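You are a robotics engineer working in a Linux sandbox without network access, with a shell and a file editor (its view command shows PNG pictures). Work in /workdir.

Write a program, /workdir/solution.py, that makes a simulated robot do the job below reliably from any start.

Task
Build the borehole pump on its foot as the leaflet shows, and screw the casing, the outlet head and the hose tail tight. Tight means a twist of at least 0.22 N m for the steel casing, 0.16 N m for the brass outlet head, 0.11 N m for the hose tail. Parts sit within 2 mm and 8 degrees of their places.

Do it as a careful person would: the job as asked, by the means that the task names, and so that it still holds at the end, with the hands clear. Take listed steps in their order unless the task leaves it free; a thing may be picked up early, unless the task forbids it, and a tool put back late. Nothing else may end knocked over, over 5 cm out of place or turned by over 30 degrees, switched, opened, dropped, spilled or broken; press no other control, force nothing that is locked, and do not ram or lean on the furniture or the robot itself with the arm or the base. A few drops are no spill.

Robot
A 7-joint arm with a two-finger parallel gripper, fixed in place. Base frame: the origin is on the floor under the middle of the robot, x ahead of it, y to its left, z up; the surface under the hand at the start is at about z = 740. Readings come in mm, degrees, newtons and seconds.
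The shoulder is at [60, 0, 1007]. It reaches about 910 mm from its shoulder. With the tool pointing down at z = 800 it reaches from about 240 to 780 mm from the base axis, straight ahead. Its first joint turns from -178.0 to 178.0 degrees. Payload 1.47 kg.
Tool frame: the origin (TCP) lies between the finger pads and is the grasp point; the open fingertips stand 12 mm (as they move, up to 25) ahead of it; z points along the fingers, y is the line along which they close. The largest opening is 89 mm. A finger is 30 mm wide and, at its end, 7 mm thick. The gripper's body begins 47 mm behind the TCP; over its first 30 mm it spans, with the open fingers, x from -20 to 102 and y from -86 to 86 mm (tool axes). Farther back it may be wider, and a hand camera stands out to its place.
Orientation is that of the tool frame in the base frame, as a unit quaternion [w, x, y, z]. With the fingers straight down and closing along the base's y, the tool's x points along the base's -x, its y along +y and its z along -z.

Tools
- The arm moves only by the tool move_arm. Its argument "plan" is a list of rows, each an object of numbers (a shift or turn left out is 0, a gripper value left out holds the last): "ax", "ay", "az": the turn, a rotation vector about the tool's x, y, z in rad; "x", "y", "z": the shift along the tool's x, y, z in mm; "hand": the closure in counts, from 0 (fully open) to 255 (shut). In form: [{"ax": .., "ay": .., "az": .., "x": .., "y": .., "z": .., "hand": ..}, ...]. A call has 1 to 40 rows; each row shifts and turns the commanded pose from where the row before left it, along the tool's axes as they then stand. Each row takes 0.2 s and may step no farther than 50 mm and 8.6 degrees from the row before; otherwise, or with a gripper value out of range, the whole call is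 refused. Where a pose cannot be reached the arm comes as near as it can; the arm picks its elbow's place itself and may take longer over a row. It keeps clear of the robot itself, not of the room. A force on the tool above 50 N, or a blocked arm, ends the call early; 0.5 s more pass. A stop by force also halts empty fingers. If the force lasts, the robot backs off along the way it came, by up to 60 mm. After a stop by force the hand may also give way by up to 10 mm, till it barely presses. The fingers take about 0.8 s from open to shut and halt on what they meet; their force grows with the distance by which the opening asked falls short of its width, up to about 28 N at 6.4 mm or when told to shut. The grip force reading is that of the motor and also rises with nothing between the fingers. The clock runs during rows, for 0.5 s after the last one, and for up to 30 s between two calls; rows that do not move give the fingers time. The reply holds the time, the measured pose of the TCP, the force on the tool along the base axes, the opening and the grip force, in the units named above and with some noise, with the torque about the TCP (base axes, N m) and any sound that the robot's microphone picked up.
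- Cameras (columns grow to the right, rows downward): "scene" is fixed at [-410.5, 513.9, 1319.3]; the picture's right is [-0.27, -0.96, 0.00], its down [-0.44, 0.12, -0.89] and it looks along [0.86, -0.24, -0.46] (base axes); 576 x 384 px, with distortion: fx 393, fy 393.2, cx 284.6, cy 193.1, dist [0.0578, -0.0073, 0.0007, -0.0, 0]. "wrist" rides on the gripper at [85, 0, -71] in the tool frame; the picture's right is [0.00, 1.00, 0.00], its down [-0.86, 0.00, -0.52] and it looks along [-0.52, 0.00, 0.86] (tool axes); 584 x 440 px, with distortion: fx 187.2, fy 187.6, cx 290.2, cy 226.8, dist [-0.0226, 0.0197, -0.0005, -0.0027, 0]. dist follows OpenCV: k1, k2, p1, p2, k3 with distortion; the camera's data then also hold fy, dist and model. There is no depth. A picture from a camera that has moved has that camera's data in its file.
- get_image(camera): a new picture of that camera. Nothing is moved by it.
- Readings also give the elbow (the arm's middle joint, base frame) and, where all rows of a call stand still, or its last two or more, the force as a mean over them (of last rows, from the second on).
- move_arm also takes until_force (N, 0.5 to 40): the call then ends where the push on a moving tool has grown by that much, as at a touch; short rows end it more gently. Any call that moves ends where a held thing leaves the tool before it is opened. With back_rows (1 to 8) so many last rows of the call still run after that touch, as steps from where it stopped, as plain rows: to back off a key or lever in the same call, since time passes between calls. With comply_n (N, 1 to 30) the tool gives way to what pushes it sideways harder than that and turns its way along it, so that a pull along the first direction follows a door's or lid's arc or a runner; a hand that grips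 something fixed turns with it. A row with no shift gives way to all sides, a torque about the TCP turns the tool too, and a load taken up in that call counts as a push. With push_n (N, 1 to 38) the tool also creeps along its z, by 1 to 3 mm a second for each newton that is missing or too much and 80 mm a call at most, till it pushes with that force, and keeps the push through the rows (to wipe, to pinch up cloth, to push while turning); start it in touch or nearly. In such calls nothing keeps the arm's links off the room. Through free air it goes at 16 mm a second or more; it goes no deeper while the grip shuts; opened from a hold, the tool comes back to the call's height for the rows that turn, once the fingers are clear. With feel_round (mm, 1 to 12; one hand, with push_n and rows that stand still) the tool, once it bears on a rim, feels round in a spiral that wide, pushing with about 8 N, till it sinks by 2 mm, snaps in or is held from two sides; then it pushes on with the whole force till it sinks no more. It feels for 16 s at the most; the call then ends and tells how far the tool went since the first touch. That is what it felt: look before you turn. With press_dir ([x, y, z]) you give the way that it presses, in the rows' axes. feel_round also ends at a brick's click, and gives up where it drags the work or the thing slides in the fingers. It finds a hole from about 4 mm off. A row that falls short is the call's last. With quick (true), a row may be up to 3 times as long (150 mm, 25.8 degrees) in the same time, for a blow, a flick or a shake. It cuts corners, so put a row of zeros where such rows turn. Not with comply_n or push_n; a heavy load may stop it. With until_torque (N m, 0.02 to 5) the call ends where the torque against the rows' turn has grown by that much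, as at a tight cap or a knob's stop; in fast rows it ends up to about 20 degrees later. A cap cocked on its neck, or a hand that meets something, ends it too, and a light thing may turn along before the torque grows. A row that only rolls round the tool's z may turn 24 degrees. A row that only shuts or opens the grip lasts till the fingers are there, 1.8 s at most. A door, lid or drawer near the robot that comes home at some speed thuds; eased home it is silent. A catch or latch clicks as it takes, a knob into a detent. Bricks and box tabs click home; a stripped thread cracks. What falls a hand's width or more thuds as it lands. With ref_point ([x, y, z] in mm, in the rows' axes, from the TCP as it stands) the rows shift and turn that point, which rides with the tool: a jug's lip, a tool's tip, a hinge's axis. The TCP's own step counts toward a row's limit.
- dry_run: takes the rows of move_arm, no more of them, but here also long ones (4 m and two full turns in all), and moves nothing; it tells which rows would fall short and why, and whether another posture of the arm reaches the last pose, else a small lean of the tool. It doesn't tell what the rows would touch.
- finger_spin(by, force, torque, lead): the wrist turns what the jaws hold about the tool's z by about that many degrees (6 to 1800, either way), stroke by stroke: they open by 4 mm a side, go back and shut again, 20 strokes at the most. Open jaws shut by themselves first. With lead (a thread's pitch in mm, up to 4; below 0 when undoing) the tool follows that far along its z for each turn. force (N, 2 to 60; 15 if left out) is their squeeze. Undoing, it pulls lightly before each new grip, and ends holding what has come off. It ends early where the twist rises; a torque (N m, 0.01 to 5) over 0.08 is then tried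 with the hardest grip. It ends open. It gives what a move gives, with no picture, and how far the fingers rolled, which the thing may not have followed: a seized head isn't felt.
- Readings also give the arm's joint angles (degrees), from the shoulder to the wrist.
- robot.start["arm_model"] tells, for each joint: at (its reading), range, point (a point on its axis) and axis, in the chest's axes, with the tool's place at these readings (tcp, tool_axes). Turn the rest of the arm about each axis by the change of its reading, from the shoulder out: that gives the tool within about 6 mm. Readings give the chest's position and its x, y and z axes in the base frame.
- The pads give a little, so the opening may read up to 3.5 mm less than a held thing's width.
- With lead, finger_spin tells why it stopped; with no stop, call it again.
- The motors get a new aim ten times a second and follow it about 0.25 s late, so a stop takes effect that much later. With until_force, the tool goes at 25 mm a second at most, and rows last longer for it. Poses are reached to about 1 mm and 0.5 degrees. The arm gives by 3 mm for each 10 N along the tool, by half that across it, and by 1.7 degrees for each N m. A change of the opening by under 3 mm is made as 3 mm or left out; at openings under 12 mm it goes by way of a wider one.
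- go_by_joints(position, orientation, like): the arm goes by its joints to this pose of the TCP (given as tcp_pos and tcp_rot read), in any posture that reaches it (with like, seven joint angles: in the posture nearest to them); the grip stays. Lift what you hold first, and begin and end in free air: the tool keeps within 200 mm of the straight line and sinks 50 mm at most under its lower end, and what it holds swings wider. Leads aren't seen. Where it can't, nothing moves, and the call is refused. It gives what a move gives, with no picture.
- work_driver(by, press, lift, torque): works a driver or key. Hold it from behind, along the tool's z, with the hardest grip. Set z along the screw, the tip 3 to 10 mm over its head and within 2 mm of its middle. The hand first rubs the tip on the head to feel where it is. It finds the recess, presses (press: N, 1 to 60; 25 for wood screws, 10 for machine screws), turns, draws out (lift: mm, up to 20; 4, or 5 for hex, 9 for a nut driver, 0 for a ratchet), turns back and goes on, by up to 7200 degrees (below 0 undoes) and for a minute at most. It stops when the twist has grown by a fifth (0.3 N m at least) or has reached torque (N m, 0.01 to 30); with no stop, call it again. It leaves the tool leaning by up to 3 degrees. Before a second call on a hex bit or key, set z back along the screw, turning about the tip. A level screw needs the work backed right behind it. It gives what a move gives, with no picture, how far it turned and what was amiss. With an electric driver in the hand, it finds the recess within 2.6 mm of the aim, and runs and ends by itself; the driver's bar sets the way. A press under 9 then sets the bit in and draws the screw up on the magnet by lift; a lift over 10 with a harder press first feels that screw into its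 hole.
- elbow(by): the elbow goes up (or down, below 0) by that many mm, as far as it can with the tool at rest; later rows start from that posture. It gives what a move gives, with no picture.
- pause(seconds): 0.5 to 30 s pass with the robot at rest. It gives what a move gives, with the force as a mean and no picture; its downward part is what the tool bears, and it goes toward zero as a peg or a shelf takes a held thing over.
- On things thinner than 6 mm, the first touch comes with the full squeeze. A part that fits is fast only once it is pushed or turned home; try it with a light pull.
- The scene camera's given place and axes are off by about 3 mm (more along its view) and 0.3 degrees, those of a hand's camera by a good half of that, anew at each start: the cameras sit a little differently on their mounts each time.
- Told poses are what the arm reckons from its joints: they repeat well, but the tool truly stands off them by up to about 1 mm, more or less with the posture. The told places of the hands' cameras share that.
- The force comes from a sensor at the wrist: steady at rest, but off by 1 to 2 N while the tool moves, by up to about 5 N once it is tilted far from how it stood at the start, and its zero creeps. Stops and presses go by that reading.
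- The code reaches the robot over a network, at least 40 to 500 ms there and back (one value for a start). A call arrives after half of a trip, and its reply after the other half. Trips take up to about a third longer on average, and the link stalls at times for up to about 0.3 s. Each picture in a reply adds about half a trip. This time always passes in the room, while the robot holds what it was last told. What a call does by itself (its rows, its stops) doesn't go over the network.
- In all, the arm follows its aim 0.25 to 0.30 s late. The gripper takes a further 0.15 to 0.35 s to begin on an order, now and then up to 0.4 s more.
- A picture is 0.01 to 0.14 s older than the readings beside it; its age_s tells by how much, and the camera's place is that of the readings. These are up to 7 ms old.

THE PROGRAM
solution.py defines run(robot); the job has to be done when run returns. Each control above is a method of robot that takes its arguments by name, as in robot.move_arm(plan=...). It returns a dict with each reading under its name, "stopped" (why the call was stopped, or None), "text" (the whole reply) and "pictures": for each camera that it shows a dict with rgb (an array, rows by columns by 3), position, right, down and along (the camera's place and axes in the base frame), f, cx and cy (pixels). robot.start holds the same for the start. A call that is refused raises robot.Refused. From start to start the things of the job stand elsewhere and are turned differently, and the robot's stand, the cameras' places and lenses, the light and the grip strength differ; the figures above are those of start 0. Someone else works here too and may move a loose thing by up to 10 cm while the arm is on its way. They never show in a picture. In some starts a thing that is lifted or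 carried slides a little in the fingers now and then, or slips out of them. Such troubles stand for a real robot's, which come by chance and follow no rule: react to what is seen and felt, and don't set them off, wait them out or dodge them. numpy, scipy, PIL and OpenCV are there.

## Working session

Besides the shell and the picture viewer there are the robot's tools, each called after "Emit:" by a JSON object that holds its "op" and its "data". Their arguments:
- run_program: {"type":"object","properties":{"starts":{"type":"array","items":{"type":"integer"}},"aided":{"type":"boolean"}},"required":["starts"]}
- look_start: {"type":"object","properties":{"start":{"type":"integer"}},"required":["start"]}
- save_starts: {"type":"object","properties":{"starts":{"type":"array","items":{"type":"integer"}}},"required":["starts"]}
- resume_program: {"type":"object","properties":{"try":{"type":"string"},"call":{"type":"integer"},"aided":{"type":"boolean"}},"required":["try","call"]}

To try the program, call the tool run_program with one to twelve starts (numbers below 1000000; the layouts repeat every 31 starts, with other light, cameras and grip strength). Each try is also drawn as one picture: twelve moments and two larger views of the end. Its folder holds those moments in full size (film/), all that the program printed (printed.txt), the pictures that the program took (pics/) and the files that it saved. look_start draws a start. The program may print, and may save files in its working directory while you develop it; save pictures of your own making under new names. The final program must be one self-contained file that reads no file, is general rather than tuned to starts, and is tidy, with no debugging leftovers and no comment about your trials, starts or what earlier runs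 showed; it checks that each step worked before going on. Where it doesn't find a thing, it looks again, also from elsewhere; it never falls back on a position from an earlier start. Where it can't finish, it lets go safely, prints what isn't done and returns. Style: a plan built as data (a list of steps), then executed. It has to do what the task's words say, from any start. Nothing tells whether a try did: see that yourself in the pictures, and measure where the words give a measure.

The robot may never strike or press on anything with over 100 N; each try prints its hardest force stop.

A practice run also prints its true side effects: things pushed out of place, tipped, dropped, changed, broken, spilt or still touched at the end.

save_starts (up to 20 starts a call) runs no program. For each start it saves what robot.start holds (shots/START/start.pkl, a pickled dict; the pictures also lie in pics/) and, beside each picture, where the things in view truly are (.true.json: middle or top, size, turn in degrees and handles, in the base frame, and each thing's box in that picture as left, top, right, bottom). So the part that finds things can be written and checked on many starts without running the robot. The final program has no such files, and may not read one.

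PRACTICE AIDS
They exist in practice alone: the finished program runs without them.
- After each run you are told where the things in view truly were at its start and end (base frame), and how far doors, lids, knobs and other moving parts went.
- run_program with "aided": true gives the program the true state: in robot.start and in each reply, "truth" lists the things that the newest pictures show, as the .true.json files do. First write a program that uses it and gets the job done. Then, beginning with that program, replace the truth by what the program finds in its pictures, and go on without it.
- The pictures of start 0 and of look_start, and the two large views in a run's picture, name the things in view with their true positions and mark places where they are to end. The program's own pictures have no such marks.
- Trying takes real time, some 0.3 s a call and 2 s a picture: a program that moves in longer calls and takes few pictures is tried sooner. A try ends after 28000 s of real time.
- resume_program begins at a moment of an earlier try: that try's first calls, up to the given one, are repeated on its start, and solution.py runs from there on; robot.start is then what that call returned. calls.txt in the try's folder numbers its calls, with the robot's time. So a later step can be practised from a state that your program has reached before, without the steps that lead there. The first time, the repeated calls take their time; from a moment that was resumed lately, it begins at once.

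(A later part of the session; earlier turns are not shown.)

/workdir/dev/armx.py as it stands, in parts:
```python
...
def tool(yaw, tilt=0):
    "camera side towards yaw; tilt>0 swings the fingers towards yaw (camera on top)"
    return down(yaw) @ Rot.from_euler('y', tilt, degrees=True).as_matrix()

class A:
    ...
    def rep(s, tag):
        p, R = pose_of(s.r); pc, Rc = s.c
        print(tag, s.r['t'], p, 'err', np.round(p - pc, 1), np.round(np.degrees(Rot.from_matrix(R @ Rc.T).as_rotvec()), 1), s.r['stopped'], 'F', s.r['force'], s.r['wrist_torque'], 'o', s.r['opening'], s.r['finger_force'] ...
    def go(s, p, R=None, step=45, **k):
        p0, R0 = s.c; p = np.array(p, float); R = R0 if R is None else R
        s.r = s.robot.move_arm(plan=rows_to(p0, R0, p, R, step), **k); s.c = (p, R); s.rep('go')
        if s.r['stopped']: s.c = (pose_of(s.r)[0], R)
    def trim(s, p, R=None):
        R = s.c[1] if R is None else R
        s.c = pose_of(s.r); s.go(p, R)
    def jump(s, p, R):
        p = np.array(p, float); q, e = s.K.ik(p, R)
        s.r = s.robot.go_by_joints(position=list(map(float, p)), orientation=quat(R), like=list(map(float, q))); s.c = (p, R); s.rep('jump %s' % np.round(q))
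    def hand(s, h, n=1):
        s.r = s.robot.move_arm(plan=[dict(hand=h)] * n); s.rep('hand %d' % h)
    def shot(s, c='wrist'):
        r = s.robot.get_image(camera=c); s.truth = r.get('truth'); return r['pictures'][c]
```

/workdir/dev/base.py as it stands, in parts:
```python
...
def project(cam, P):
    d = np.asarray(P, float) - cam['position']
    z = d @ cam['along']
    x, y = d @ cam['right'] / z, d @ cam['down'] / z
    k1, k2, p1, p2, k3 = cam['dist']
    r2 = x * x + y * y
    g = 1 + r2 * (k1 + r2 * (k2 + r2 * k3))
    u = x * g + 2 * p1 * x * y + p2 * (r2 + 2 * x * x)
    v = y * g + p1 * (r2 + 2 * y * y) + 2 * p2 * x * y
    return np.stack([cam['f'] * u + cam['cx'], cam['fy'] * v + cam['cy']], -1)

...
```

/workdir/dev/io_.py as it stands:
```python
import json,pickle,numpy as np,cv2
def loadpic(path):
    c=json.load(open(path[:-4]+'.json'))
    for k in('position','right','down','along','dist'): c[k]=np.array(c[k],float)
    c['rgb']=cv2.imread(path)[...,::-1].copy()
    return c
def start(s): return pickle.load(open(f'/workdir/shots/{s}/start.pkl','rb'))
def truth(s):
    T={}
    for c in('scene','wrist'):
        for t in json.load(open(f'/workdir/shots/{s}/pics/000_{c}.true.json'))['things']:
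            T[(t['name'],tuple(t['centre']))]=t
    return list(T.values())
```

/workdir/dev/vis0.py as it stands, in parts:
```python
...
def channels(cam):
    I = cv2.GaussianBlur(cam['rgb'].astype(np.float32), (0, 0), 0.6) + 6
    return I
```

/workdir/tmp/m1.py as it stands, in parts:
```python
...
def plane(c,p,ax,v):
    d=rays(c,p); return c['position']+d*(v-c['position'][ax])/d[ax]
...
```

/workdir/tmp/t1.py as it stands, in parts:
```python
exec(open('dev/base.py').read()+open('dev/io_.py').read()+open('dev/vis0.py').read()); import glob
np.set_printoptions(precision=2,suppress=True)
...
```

View /workdir/tmp/a.png

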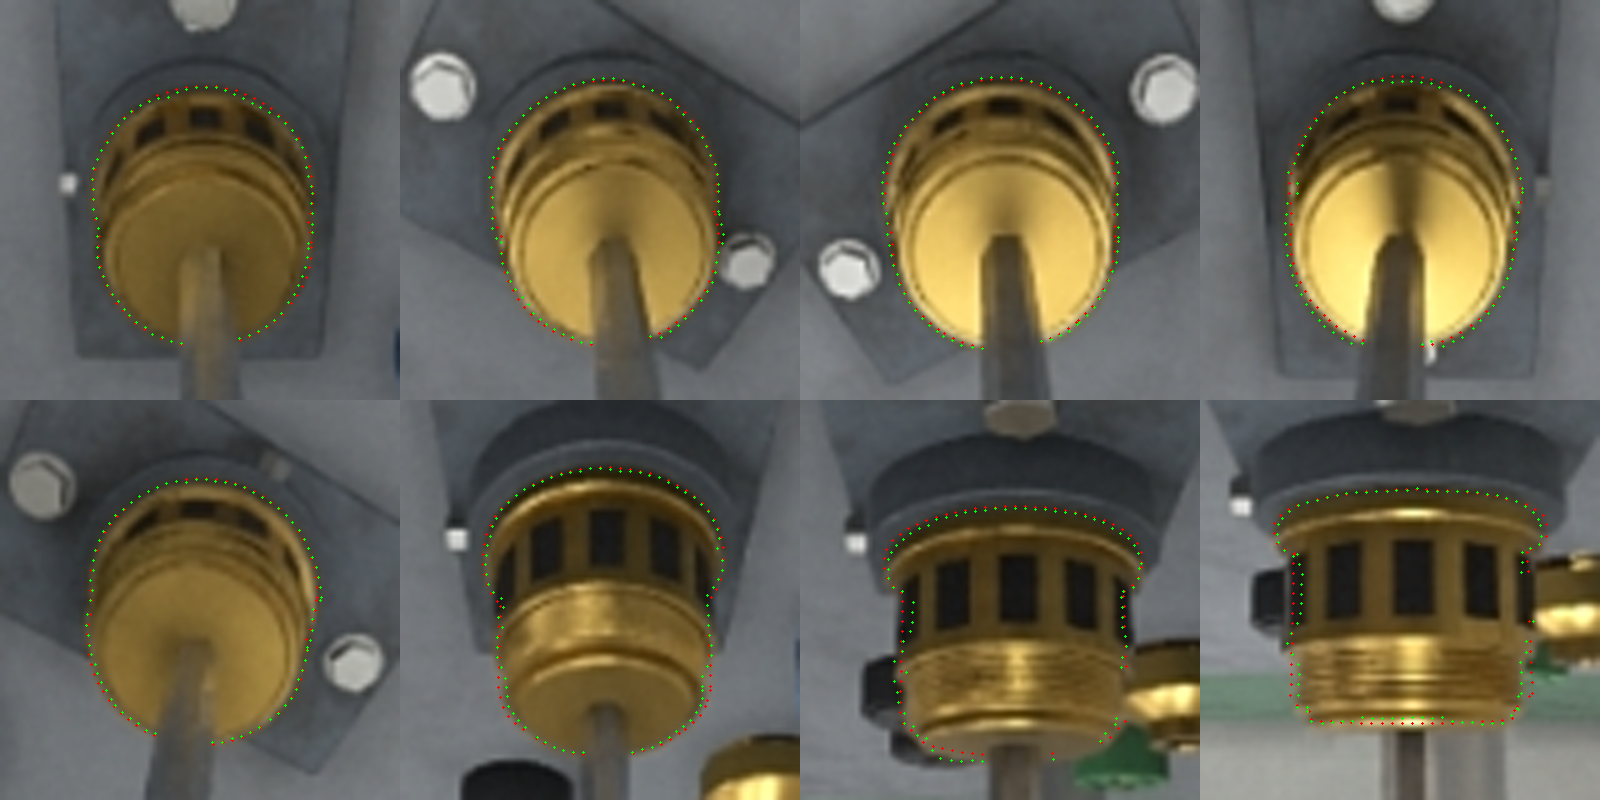

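```bash
cd /workdir; cat > tmp/t2.py <<'E'
exec(open('dev/base.py').read()+open('dev/io_.py').read()+open('dev/vis0.py').read()); import glob
np.set_printoptions(precision=1,suppress=True)
def warp(c,img,W):
    m=project(c,W).astype(np.float32); ok=((W-c['position'])@c['along'])>0.3*np.linalg.norm(W-c['position'],axis=-1)
    m[~ok]=-10
    return cv2.remap(img,m[...,0],m[...,1],cv2.INTER_LINEAR)
X,Y=np.meshgrid(np.arange(100,1000,3.),np.arange(-700,800,3.),indexing='ij')
out=[];B={};rel=[]
for s in range(31):
    d=start(s); T=truth(s); sc=[]
    for c in d['pictures'].values():
        I=channels(c); f=((I[...,0]*.4+I[...,1]*.6-I[...,2])/I.mean(2)>.5)&(I[...,0]>I[...,1])&(I[...,0]<1.45*I[...,1])
        sc.append(cv2.blur(warp(c,f.astype(np.float32),np.stack([X,Y,X*0+790],-1)),(13,13))-cv2.blur(warp(c,f.astype(np.float32),np.stack([X,Y,X*0+790],-1)),(41,41)))
    S=np.minimum(*sc); h=[t for t in T if 'head' in t['name']][0]['centre']; S[np.hypot(X-h[0],Y-h[1])<50]=-1
    i=np.unravel_index(S.argmax(),S.shape); F=np.array([X[i],Y[i]])
    c=d['pictures']['scene']; o=warp(c,c['rgb'],np.stack([X,Y,X*0+740],-1)).astype(np.float32); c=d['pictures']['wrist']; o=warp(c,c['rgb'],np.stack([X,Y,X*0+740],-1)).astype(np.float32)
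    g=cv2.GaussianBlur((o[...,2]-o[...,0])/(o.mean(2)+20),(0,0),1.5); gx,gy=np.gradient(g); w=np.minimum(gx**2+gy**2,.001)*(np.hypot(X-F[0],Y-F[1])<350)
    a=np.degrees(np.arctan2(gy,gx)); A=np.arange(-70,70,.5); best=[]
    for t in A:
        u=(X-F[0])*np.cos(np.radians(t))+(Y-F[1])*np.sin(np.radians(t)); k=(np.abs((a-t+180)%360-180)<12)&(u<-100)&(u>-330)
        hh=np.histogram(u[k],np.arange(-330,-100,5),weights=w[k])[0]; hh=hh[1:]+hh[:-1]; best.append((hh.max(),-330+5*hh.argmax()+5))
    j=np.argmax([b[0] for b in best]); t=np.radians(A[j]); e1=np.array([np.cos(t),np.sin(t)]); e2=np.array([-e1[1],e1[0]])
    B[s]=(F.tolist(),A[j]); print(s,F,'r %.0f'%np.hypot(F[0]-60,F[1]),'yaw',A[j],'edge',best[j][1],'S %.2f'%S.max())
    for q in T: rel.append((s,q['name'],(q['centre'][:2]-F)@e1,(q['centre'][:2]-F)@e2))
    U,V=np.meshgrid(np.arange(300,-260,-3.5),np.arange(600,-600,-3.5),indexing='ij'); W=np.concatenate([F+U[...,None]*e1+V[...,None]*e2,U[...,None]*0+740],-1)
    c=d['pictures']['wrist']; im=warp(c,c['rgb'],W)[...,::-1].copy(); cv2.putText(im,str(s),(2,14),0,.5,(0,255,255)); out.append(im)
out+= [out[0]*0]*4
cv2.imwrite('tmp/a.png',np.vstack([np.hstack(out[i*5:i*5+5]) for i in range(7)]))
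json.dump(B,open('dev/bench.json','w'))
for n in sorted(set(r[1] for r in rel)):
    a=np.array([r[2:] for r in rel if r[1]==n]); print(n,a.min(0),a.max(0),'min dist to foot',np.hypot(*a.T).min().round())
E
python3 tmp/t2.py
```

```text
0 [442. 296.] r 483 yaw 45.0 edge -225 S 0.72
1 [517.  47.] r 459 yaw 0.0 edge -220 S 0.71
2 [547. 395.] r 627 yaw 45.0 edge -225 S 0.47
3 [472. 329.] r 527 yaw 45.0 edge -220 S 0.72
4 [451. 290.] r 487 yaw 45.0 edge -225 S 0.77
5 [514. 287.] r 537 yaw 44.5 edge -230 S 0.75
6 [586. 287.] r 599 yaw 44.5 edge -230 S 0.76
7 [445. 362.] r 528 yaw 45.0 edge -225 S 0.76
8 [556. 395.] r 634 yaw 45.0 edge -235 S 0.62
9 [481. 326.] r 532 yaw 45.0 edge -220 S 0.75
10 [514. 365.] r 583 yaw 44.0 edge -230 S 0.70
11 [589. 206.] r 568 yaw 44.5 edge -220 S 0.40
12 [481. 320.] r 529 yaw 44.5 edge -230 S 0.75
13 [490. 326.] r 540 yaw 44.5 edge -230 S 0.53
14 [517. 359.] r 581 yaw 45.0 edge -225 S 0.75
15 [412. 386.] r 522 yaw 45.0 edge -215 S 0.77
16 [478. 260.] r 492 yaw 45.0 edge -225 S 0.70
17 [520. 353.] r 580 yaw 45.0 edge -220 S 0.70
18 [448. 290.] r 484 yaw 45.0 edge -220 S 0.73
19 [550. 257.] r 553 yaw 45.0 edge -235 S 0.71
20 [ 517. -145.] r 479 yaw -0.5 edge -210 S 0.67
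21 [550. 326.] r 589 yaw 45.0 edge -225 S 0.73
22 [544. 263.] r 551 yaw 45.0 edge -225 S 0.73
23 [568. 173.] r 537 yaw 0.0 edge -220 S 0.59
24 [556. 251.] r 556 yaw 45.0 edge -235 S 0.68
25 [553. 251.] r 553 yaw 44.5 edge -215 S 0.69
26 [517. 290.] r 541 yaw 44.5 edge -235 S 0.63
27 [571.  77.] r 517 yaw 0.5 edge -225 S 0.68
28 [ 619. -112.] r 570 yaw 0.0 edge -220 S 0.69
29 [ 622. -109.] r 572 yaw 0.0 edge -235 S 0.70
30 [547. 254.] r 549 yaw 44.5 edge -220 S 0.73
black diffuser [-206.5 -388.9] [263.8 191.6] min dist to foot 77.0
blue intake screen [-152.7 -103.1] [196.2 285. ] min dist to foot 88.0
brass outlet head [-163.3 -405. ] [130. -53.] min dist to foot 104.0
cream impeller [-206.2 -176.2] [247. 363.] min dist to foot 68.0
green shaft guide [-185.3 -357.8] [243.2  58.8] min dist to foot 109.0
hose tail [-194.7  -76.3] [114.6 360.1] min dist to foot 62.0
red poppet [-169.   -90.5] [182. 338.] min dist to foot 92.0
steel casing [-161.9 -420.6] [234.8   0.4] min dist to foot 91.0
```

View /workdir/tmp/a.png

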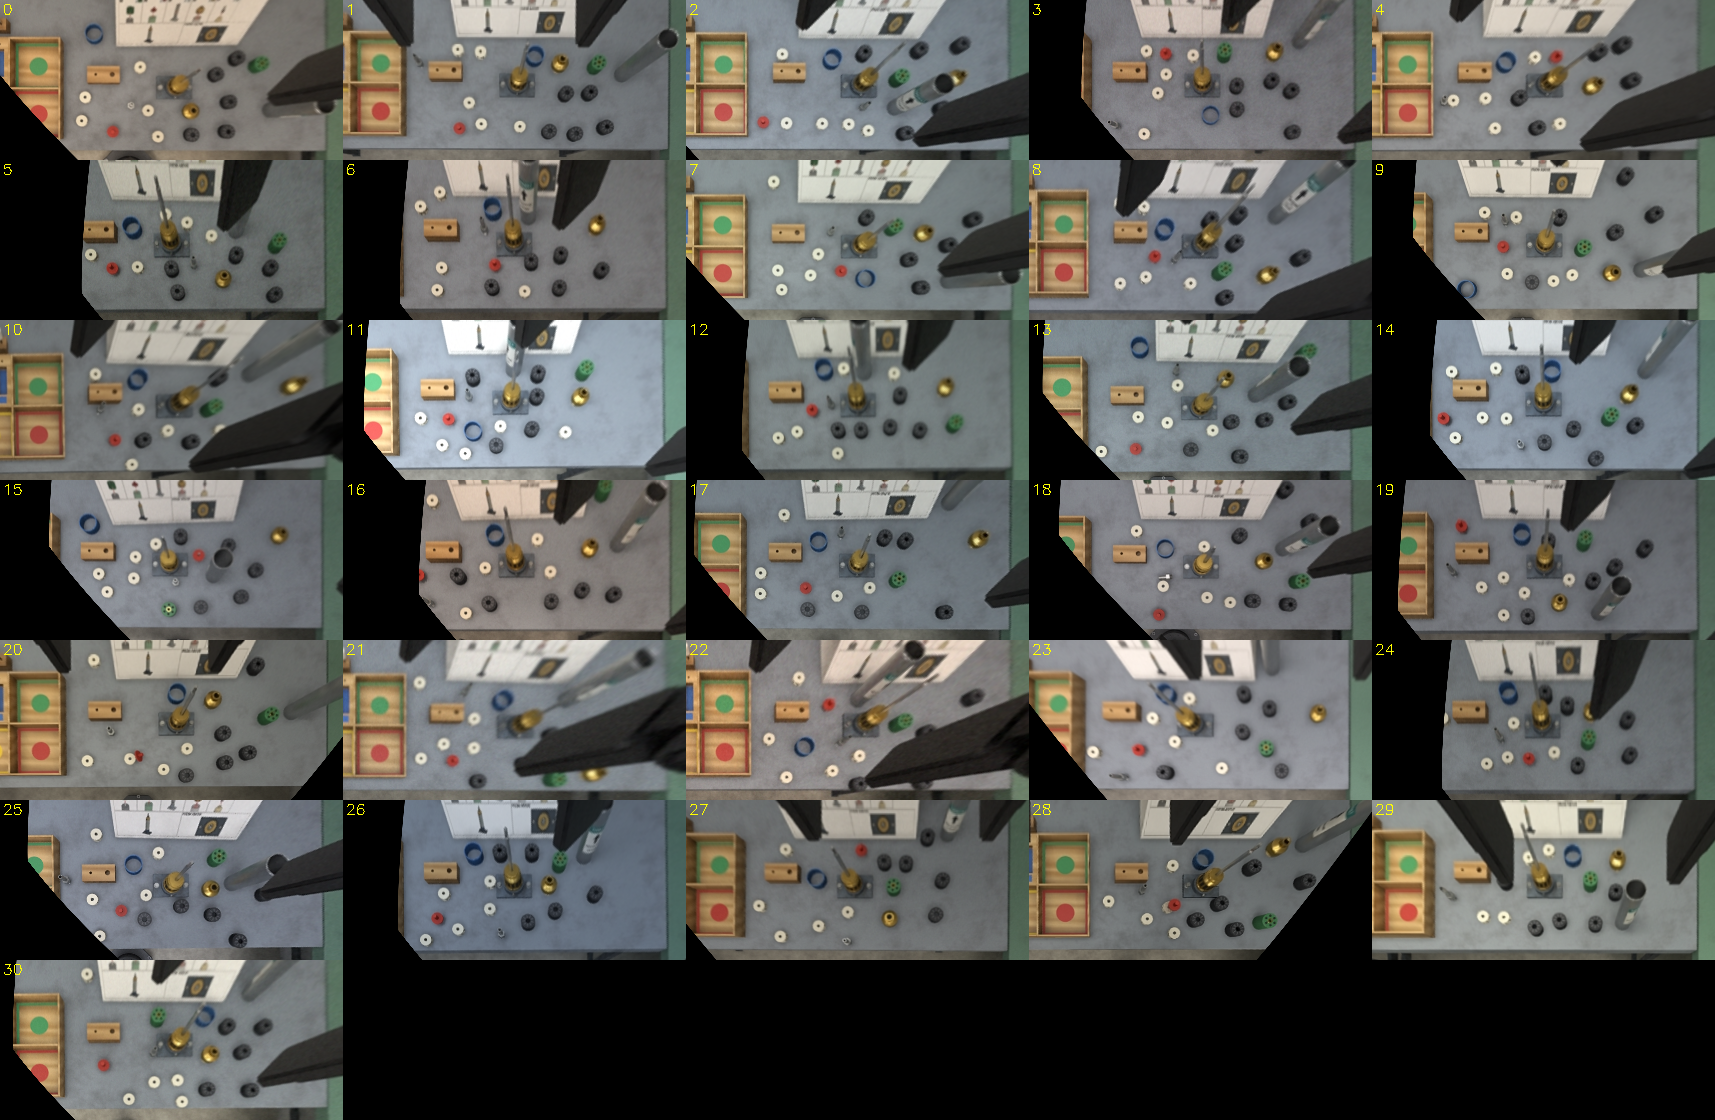

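```bash
cd /workdir; cat >> tmp/m1.py <<'E'
print('stalk',[plane(A,s(*p),1,0) for p in ((416,308),(428,352),(245,465),(280,495),(232,528))])
E
python3 tmp/m1.py | tail -1
cat > dev/ex4.py <<'E'

def tip(w): return 12 + 55 * np.cos(np.arcsin((35.465 - (89 - w) / 2) / 55)) - 42.04
def cnt(w): return int(np.clip(round((89.2 - w) / 0.351), 0, 255))
def run(robot):
    a = A(robot); F = np.array([519.65, 40.3, 0])
    Rf = tool(0, 33)
    a.jump(F + [-36, 0, 1000], Rf); a.go(F + [0, 0, 1010] - Rf @ [85, 0, -71]); a.shot(); a.go(F + [-36, 0, 1000])
    for name, xy, yaw, w, gx, gh, zend in (('screen', (615, -20), 50, 60, -7, 14, 765), ('imp', (456, 206), 48 - 60, 38.8, -10, 4.5, 798), ('dif', (357, -69), 0, 49, -9, 9, 795)):
        print(name)
        R = tool(yaw, 33); g = np.array([gx, 0, tip(w)]); P = np.array([*xy, 740. + gh])
        p = P - R @ g
        a.jump([p[0], p[1], 1000], R); a.hand(cnt(w + 18)); a.go(p + 40 * Z); a.shot(); a.go(p + 10 * Z); a.go(p, until_force=5); a.shot()
        a.hand(255); a.shot(); a.go(p + 40 * Z); a.shot(); a.go([p[0], p[1], 1000])
        p = F + (740 + gh) * Z - Rf @ g
        at = lambda z: p + (z - 740) * Z
        a.jump([p[0], p[1], 1000], Rf); a.go(at(918)); a.trim(at(918)); a.shot()
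        for z in (900, 885, 860, 830, 810, zend):
            a.go(at(z), until_force=5); print('bottom at', a.r['tcp_pos'][2] - p[2] + 740)
            if a.r['stopped']: break
        a.shot(); a.hand(cnt(w + 14)); a.shot(); a.go([p[0], p[1], 1000]); a.shot(); print([t for t in a.truth if np.hypot(*(t['centre'] - F)[:2]) < 30])
E
cat dev/base.py dev/kin.py dev/armx.py dev/ex4.py > solution.py; sed -i "s/, {k: v for k, v in s.r.items() if k not in (/, {k: v for k, v in s.r.items() if k[:6] not in ('joints','mean f') and k not in (/" dev/armx.py; cat dev/base.py dev/kin.py dev/armx.py dev/ex4.py > solution.py
```

```text
stalk [array([  37.2,    0. , -124. ]), array([  33.6,    0. , -112.5]), array([ 89.2,  -0. , -93.2]), array([ 79.7,   0. , -83.8]), array([ 93.9,   0. , -78.1])]
```

Emit:
{"op": "run_program", "data": {"starts": [1], "aided": true}}

```text
start 1: the program crashed; ended at 74 s after 67 calls; force stops 0; side effects: bp diffuser0 is still touched; picture: runs/007_start1/film.png
truly, at the start (base frame, mm): blue intake screen middle [615.0, -20.0, 751.0], turned -179.0 degrees; cream impeller middle [632.0, 167.0, 746.0], turned 70.0 degrees; black diffuser middle [357.0, -69.0, 751.0], turned -123.0 degrees; cream impeller middle [383.0, 164.0, 746.0], turned 19.0 degrees; black diffuser middle [486.0, -127.0, 751.0], turned 7.0 degrees; cream impeller middle [456.0, 206.0, 746.0], turned 48.0 degrees; black diffuser middle [490.0, -208.0, 751.0], turned -136.0 degrees; cream impeller middle [638.0, 246.0, 746.0], turned 98.0 degrees; black diffuser middle [372.0, -262.0, 751.0], turned -165.0 degrees; cream impeller middle [375.0, 31.0, 746.0], turned -138.0 degrees; black diffuser middle [348.0, -158.0, 751.0], turned -70.0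 degrees; green shaft guide middle [583.0, -229.0, 755.0], turned 51.0 degrees; red poppet middle [366.0, 238.0, 755.0], turned -14.0 degrees; steel casing middle [560.0, -327.0, 812.0], turned 4.0 degrees; brass outlet head middle [590.0, -105.0, 758.0], turned 65.0 degrees; hose tail middle [589.0, 375.0, 763.0], turned -6.0 degrees
truly, at the end (base frame, mm): blue intake screen middle [520.0, 40.0, 779.0], turned 131.0 degrees; cream impeller middle [632.0, 167.0, 746.0], turned 70.0 degrees; black diffuser middle [353.0, -69.0, 977.0], turned -124.0 degrees; cream impeller middle [383.0, 164.0, 746.0], turned 19.0 degrees; black diffuser middle [486.0, -127.0, 751.0], turned 7.0 degrees; cream impeller middle [519.0, 40.0, 901.0], turned 61.0 degrees; black diffuser middle [490.0, -208.0, 751.0], turned -136.0 degrees; cream impeller middle [638.0, 246.0, 746.0], turned 98.0 degrees; black diffuser middle [372.0, -262.0, 751.0], turned -165.0 degrees; cream impeller middle [375.0, 31.0, 746.0], turned -138.0 degrees; black diffuser middle [348.0, -158.0, 751.0], turned -70.0 degrees; green shaft guide middle [583.0, -229.0, 755.0], turned 51.0 degrees; red poppet middle [366.0, 238.0, 755.0], turned -14.0 degrees; steel casing middle [560.0, -327.0, 812.0], turned 4.0 degrees; brass outlet head middle [590.0, -105.0, 758.0], turned 65.0 degrees; hose tail middle [589.0, 375.0, 763.0], turned -6.0 degrees
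7  0.1] [-0.1  0.1  0.1] None F [-0.4, 0.4, 0.3] [-0.04, -0.02, -0.03] o 52.9 0.1 {}
go 59.9 [514.2  39.9 999.7] err [-0.8 -0.4 -0.3] [-0.1  0.1  0.1] None F [-0.2, 0.0, -0.2] [0.02, -0.03, 0.01] o 52.9 0.0 {}
[{'name': 'blue intake screen', 'centre': [520.0, 40.0, 779.0], 'size': [60.0, 59.0, 22.0], 'yaw': 131.0, 'tilt': 0, 'foot_top_z': [768.0, 790.0]}, {'name': 'cream impeller', 'centre': [519.0, 40.0, 901.0], 'size': [38.0, 39.0, 11.0], 'yaw': 61.0, 'tilt': 4, 'foot_top_z': [894.0, 908.0]}]
dif
jump [-19. -65.  -0. 169.  14.  46. -26.] 61.8 [ 351.7  -68.7 1000.2] err [-0.5  0.3  0.2] [-0.1 -0.2  0.1] None F [-0.3, 0.2, 0.2] [-0.01, -0.02, -0.01] o 52.9 0.1 {}
hand 63 63.0 [ 351.9  -68.7 1000.3] err [-0.3  0.3  0.3] [-0.1 -0.1 -0. ] None F [-0.2, 0.2, 0.4] [-0.02, 0.0, -0.01] o 67.0 0.0 {}
go 65.8 [351.9 -69.  813.1] err [-0.3  0.   0.1] [-0.1 -0.2 -0. ] None F [0.0, 0.5, 0.2] [-0.07, 0.01, -0.03] o 67.0 0.1 {}
go 66.8 [352.1 -68.9 782.6] err [-0.1  0.1 -0.4] [-0.1 -0.4 -0. ] None F [-0.1, 0.5, 0.6] [-0.05, 0.03, -0.03] o 67.0 0.1 {}
go 67.9 [352.1 -69.  773.1] err [-0.1  0.   0.1] [-0.2 -0.1 -0.1] None F [-0.3, 0.1, 0.3] [-0.01, -0.01, -0.01] o 67.0 0.2 {}
hand 255 70.0 [352.3 -69.2 773.3] err [ 0.1 -0.2  0.3] [0. 0. 0.] None F [-0.3, 0.3, 0.0] [-0.04, -0.04, -0.02] o 48.1 27.9 {}
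go 71.2 [352.1 -68.5 812.9] err [-0.1  0.5 -0.1] [0.1 0.  0. ] None F [0.1, 0.7, 0.1] [-0.08, 0.02, -0.06] o 48.1 27.7 {}
go 73.4 [352.2 -68.3 999.7] err [ 0.   0.7 -0.3] [-0.1  0.  -0. ] None F [-0.3, 0.3, -0.2] [-0.03, -0.04, -0.03] o 48.1 27.6 {}
Traceback (most recent call last):
  File "solution.py", line 124, in run
    a.jump([p[0], p[1], 1000], Rf); a.go(at(918)); a.trim(at(918)); a.shot()
    ~~~~~~^^^^^^^^^^^^^^^^^^^^^^^^
  File "solution.py", line 104, in jump
    s.r = s.robot.go_by_joints(position=list(map(float, p)), orientation=quat(R), like=list(map(float, q))); s.c = (p, R); s.rep('jump %s' % np.round(q))
          ~~~~~~~~~~~~~~~~~~~~^^^^^^^^^^^^^^^^^^^^^^^^^^^^^^^^^^^^^^^^^^^^^^^^^^^^^^^^^^^^^^^^^^^^^^^^^^^^^
Refused: it found no way there; nothing moved
```

```bash
cd /workdir; head -62 runs/007_start1/printed.txt | cut -c1-135 | grep -v '^\[{'; python3 -c "
import cv2,glob,numpy as np
f=sorted(glob.glob('runs/007_start1/pics/*wrist.png'))[1:]
print([x[-13:-10] for x in f])
ims=[cv2.resize(cv2.imread(x)[170:360,205:375],None,fx=2,fy=2,interpolation=cv2.INTER_CUBIC) for x in f[:20]]
while len(ims)<20: ims.append(ims[0]*0)
cv2.imwrite('tmp/a.png',np.vstack([np.hstack(ims[i*5:i*5+5]) for i in range(4)]))"
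```

```text
jump [  6. -30.  -0. 153.  -8.  25.  12.] 3.7 [ 483.5   40.5 1000. ] err [-0.1  0.2  0. ] [ 0.1 -0.2  0.1] None F [-0.2, 0.3, 0.3] [-0.
go 5.0 [487.   40.1 903.8] err [-0.  -0.2 -0.4] [-0.1 -0.2  0.2] None F [0.2, -0.1, 0.8] [0.02, 0.08, 0.01] o 88.8 0.1 {}
go 6.4 [ 483.1   40.2 1000. ] err [-0.5 -0.1  0. ] [ 0.  -0.1  0.3] None F [0.2, -0.2, -0.1] [0.02, 0.03, 0.02] o 88.8 0.1 {}
screen
jump [-12.   4.  -0. 114.  38.  51. -83.] 9.1 [ 612.   -24.  1000.7] err [0.5 0.2 0.7] [-0.  0. -0.] None F [0.0, 0.1, 0.0] [-0.01, 0.0
hand 32 10.3 [ 611.9  -23.9 1000.4] err [0.4 0.3 0.4] [-0.2  0.1 -0. ] None F [0.1, 0.1, 0.1] [-0.01, 0.01, 0.01] o 78.1 0.1 {}
go 12.0 [611.9 -24.7 815.6] err [ 0.4 -0.5  0.3] [-0.1 -0.1 -0.1] None F [0.3, 0.1, 0.3] [-0.02, 0.03, 0.01] o 78.1 0.0 {}
go 13.1 [611.1 -24.  785. ] err [-0.4  0.2 -0.3] [-0.1  0.1 -0. ] None F [0.0, 0.2, -0.2] [0.01, -0.01, -0.01] o 78.1 0.0 {}
go 14.2 [611.4 -23.9 775.6] err [-0.1  0.3  0.3] [-0.  0. -0.] None F [0.0, 0.1, 0.2] [-0.02, 0.0, 0.0] o 78.1 0.1 {}
hand 255 16.1 [611.3 -24.  775.6] err [-0.2  0.2  0.3] [-0.  0. -0.] None F [0.2, 0.3, 0.3] [-0.05, 0.04, 0.0] o 59.6 27.8 {}
go 17.3 [611.8 -24.5 815.1] err [ 0.3 -0.3 -0.2] [-0.  0. -0.] None F [-0.1, 0.2, 0.2] [-0.03, 0.01, 0.0] o 59.6 14.4 {}
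go 19.1 [610.5 -24.1 999.4] err [-1.   0.1 -0.6] [-0.1  0.2 -0.1] None F [0.1, 0.8, 0.1] [-0.11, 0.02, -0.03] o 59.6 27.1 {}
jump [  6. -23.   0. 148.  -8.  23.  12.] 21.9 [ 513.9   40.6 1000.5] err [-0.3  0.3  0.5] [ 0.   0.  -0.1] None F [-0.1, 0.4, 0.1] [-0
go 22.9 [513.5  40.5 952.8] err [-0.7  0.2 -0.5] [ 0.   0.1 -0.1] None F [-0.2, 0.2, 0.0] [-0.02, -0.01, -0.02] o 59.6 27.2 {}
go 23.8 [515.   39.9 953.2] err [ 0.8 -0.4 -0.1] [ 0.   0.1 -0.1] None F [0.0, 0.3, 0.0] [-0.03, 0.01, -0.01] o 59.6 27.7 {}
go 25.3 [515.   40.2 935.6] err [ 0.8 -0.1  0.3] [ 0.   0.1 -0.1] None F [-0.3, 0.0, -0.2] [0.0, -0.03, 0.02] o 59.6 27.8 {}
bottom at 900.3368846342806
go 26.6 [514.7  40.3 920.3] err [0.5 0.  0. ] [ 0.   0.1 -0.1] None F [-0.2, 0.3, 0.0] [-0.02, -0.02, -0.02] o 59.6 27.8 {}
bottom at 885.0368846342806
go 28.2 [515.   40.1 895.1] err [ 0.8 -0.2 -0.2] [ 0.   0.1 -0.1] None F [-0.1, 0.6, 0.0] [-0.07, 0.01, -0.04] o 59.6 27.7 {}
bottom at 859.8368846342806
go 30.3 [514.7  39.8 865.8] err [ 0.5 -0.5  0.5] [ 0.   0.2 -0.1] None F [0.1, 0.4, -0.2] [-0.04, 0.01, -0.03] o 59.6 27.9 {}
bottom at 830.5368846342806
go 31.7 [515.7  39.9 845.2] err [ 1.5 -0.4 -0.1] [ 0.1  0.1 -0.1] None F [-0.5, 0.6, -0.1] [-0.05, -0.04, -0.03] o 59.6 27.7 {}
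bottom at 809.9368846342807
go 34.4 [514.7  39.9 804.3] err [ 0.5 -0.4  4. ] [ 0.1  0.1 -0.1] stopped in row 1: the force on the tool changed by as much as was ask
bottom at 769.0368846342806
hand 43 36.0 [514.8  39.9 804.4] err [0.1 0.  0.1] [ 0.1  0.1 -0.1] None F [-0.2, 0.4, 0.2] [-0.04, -0.01, -0.02] o 73.6 0.0 {}
go 38.4 [514.   40.8 999.7] err [-0.2  0.5 -0.3] [-0.   0.   0.1] None F [0.4, 0.3, -0.2] [-0.03, 0.05, -0.02] o 73.6 0.1 {}
imp
jump [ 37. -20.  -0. 141. -37.  43.  73.] 40.6 [ 451.2  206.9 1000.5] err [-0.2 -0.1  0.5] [-0.2  0.1  0.2] None F [-0.3, 0.4, 0.4] [-0
hand 92 41.9 [ 451.2  207.1 1000. ] err [-0.2  0.1  0. ] [-0.1  0.1  0.2] None F [0.1, 0.4, 0.4] [-0.04, 0.05, -0.04] o 57.0 0.1 {}
go 43.5 [451.5 206.9 809.8] err [ 0.1 -0.1 -0.3] [-0.1  0.1  0.2] None F [-0.2, 0.5, 0.3] [-0.04, -0.01, -0.03] o 57.0 0.0 {}
go 44.6 [452.4 207.6 780.4] err [1.  0.6 0.3] [-0.1  0.1  0.2] None F [-0.3, -0.2, 0.0] [0.03, -0.04, 0.03] o 57.0 0.0 {}
go 45.6 [451.5 207.1 770.3] err [0.1 0.1 0.2] [-0.1  0.1  0.2] None F [-0.1, 0.3, 0.2] [-0.02, 0.0, -0.02] o 57.0 0.2 {}
hand 255 47.6 [451.6 207.2 770.4] err [0.2 0.2 0.3] [-0.1 -0.   0.2] None F [-0.4, -0.3, 3.0] [-0.01, 0.08, -0.01] o 38.9 27.8 {}
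go 48.6 [451.1 206.6 809.1] err [-0.3 -0.4 -1. ] [-0.1  0.1  0.2] None F [-0.5, 0.8, 0.1] [-0.1, -0.04, -0.06] o 38.9 27.8 {}
go 50.6 [ 451.6  206.8 1001.1] err [ 0.2 -0.2  1.1] [-0.   0.1 -0.1] None F [0.0, 0.2, -0.1] [-0.02, 0.02, -0.01] o 38.9 28.0 {}
jump [  6. -23.   0. 148.  -8.  23.  12.] 52.6 [514.6  40.2 999.9] err [-0.4 -0.1 -0.1] [0.1 0.  0.1] None F [0.0, 0.6, -0.1] [-0.06, 0
go 53.6 [515.2  40.7 948.5] err [0.2 0.4 0.4] [-0.   0.   0.1] None F [-0.2, 0.3, -0.2] [-0.03, -0.03, -0.03] o 38.9 28.1 {}
go 54.5 [514.7  39.2 947.3] err [-0.3 -1.1 -0.8] [0.1 0.  0. ] None F [-0.1, 0.3, 0.3] [-0.03, 0.02, -0.01] o 38.9 27.7 {}
go 56.0 [514.4  39.7 929.2] err [-0.6 -0.6 -0.9] [0.1 0.1 0. ] None F [-0.2, 0.4, 0.1] [-0.04, 0.0, -0.01] o 38.9 27.9 {}
bottom at 899.1468977342715
go 57.2 [515.4  40.3 926.1] err [ 0.4  0.  11. ] [ 0.1 -0.4  0.1] stopped in row 1: the force on the tool changed by as much as was ask
bottom at 896.0468977342715
hand 104 58.7 [514.7  39.6 926.2] err [-0.7 -0.7  0.1] [-0.1  0.1  0.1] None F [-0.4, 0.4, 0.3] [-0.04, -0.02, -0.03] o 52.9 0.1 {}
go 59.9 [514.2  39.9 999.7] err [-0.8 -0.4 -0.3] [-0.1  0.1  0.1] None F [-0.2, 0.0, -0.2] [0.02, -0.03, 0.01] o 52.9 0.0 {}
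dif
jump [-19. -65.  -0. 169.  14.  46. -26.] 61.8 [ 351.7  -68.7 1000.2] err [-0.5  0.3  0.2] [-0.1 -0.2  0.1] None F [-0.3, 0.2, 0.2] [-0
hand 63 63.0 [ 351.9  -68.7 1000.3] err [-0.3  0.3  0.3] [-0.1 -0.1 -0. ] None F [-0.2, 0.2, 0.4] [-0.02, 0.0, -0.01] o 67.0 0.0 {}
go 65.8 [351.9 -69.  813.1] err [-0.3  0.   0.1] [-0.1 -0.2 -0. ] None F [0.0, 0.5, 0.2] [-0.07, 0.01, -0.03] o 67.0 0.1 {}
go 66.8 [352.1 -68.9 782.6] err [-0.1  0.1 -0.4] [-0.1 -0.4 -0. ] None F [-0.1, 0.5, 0.6] [-0.05, 0.03, -0.03] o 67.0 0.1 {}
go 67.9 [352.1 -69.  773.1] err [-0.1  0.   0.1] [-0.2 -0.1 -0.1] None F [-0.3, 0.1, 0.3] [-0.01, -0.01, -0.01] o 67.0 0.2 {}
hand 255 70.0 [352.3 -69.2 773.3] err [ 0.1 -0.2  0.3] [0. 0. 0.] None F [-0.3, 0.3, 0.0] [-0.04, -0.04, -0.02] o 48.1 27.9 {}
go 71.2 [352.1 -68.5 812.9] err [-0.1  0.5 -0.1] [0.1 0.  0. ] None F [0.1, 0.7, 0.1] [-0.08, 0.02, -0.06] o 48.1 27.7 {}
go 73.4 [352.2 -68.3 999.7] err [ 0.   0.7 -0.3] [-0.1  0.  -0. ] None F [-0.3, 0.3, -0.2] [-0.03, -0.04, -0.03] o 48.1 27.6 {}
Traceback (most recent call last):
['003', '010', '013', '016', '018', '024', '033', '035', '037', '042', '045', '048', '050', '056', '059', '062', '064', '069', '072', '074', '077']
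```

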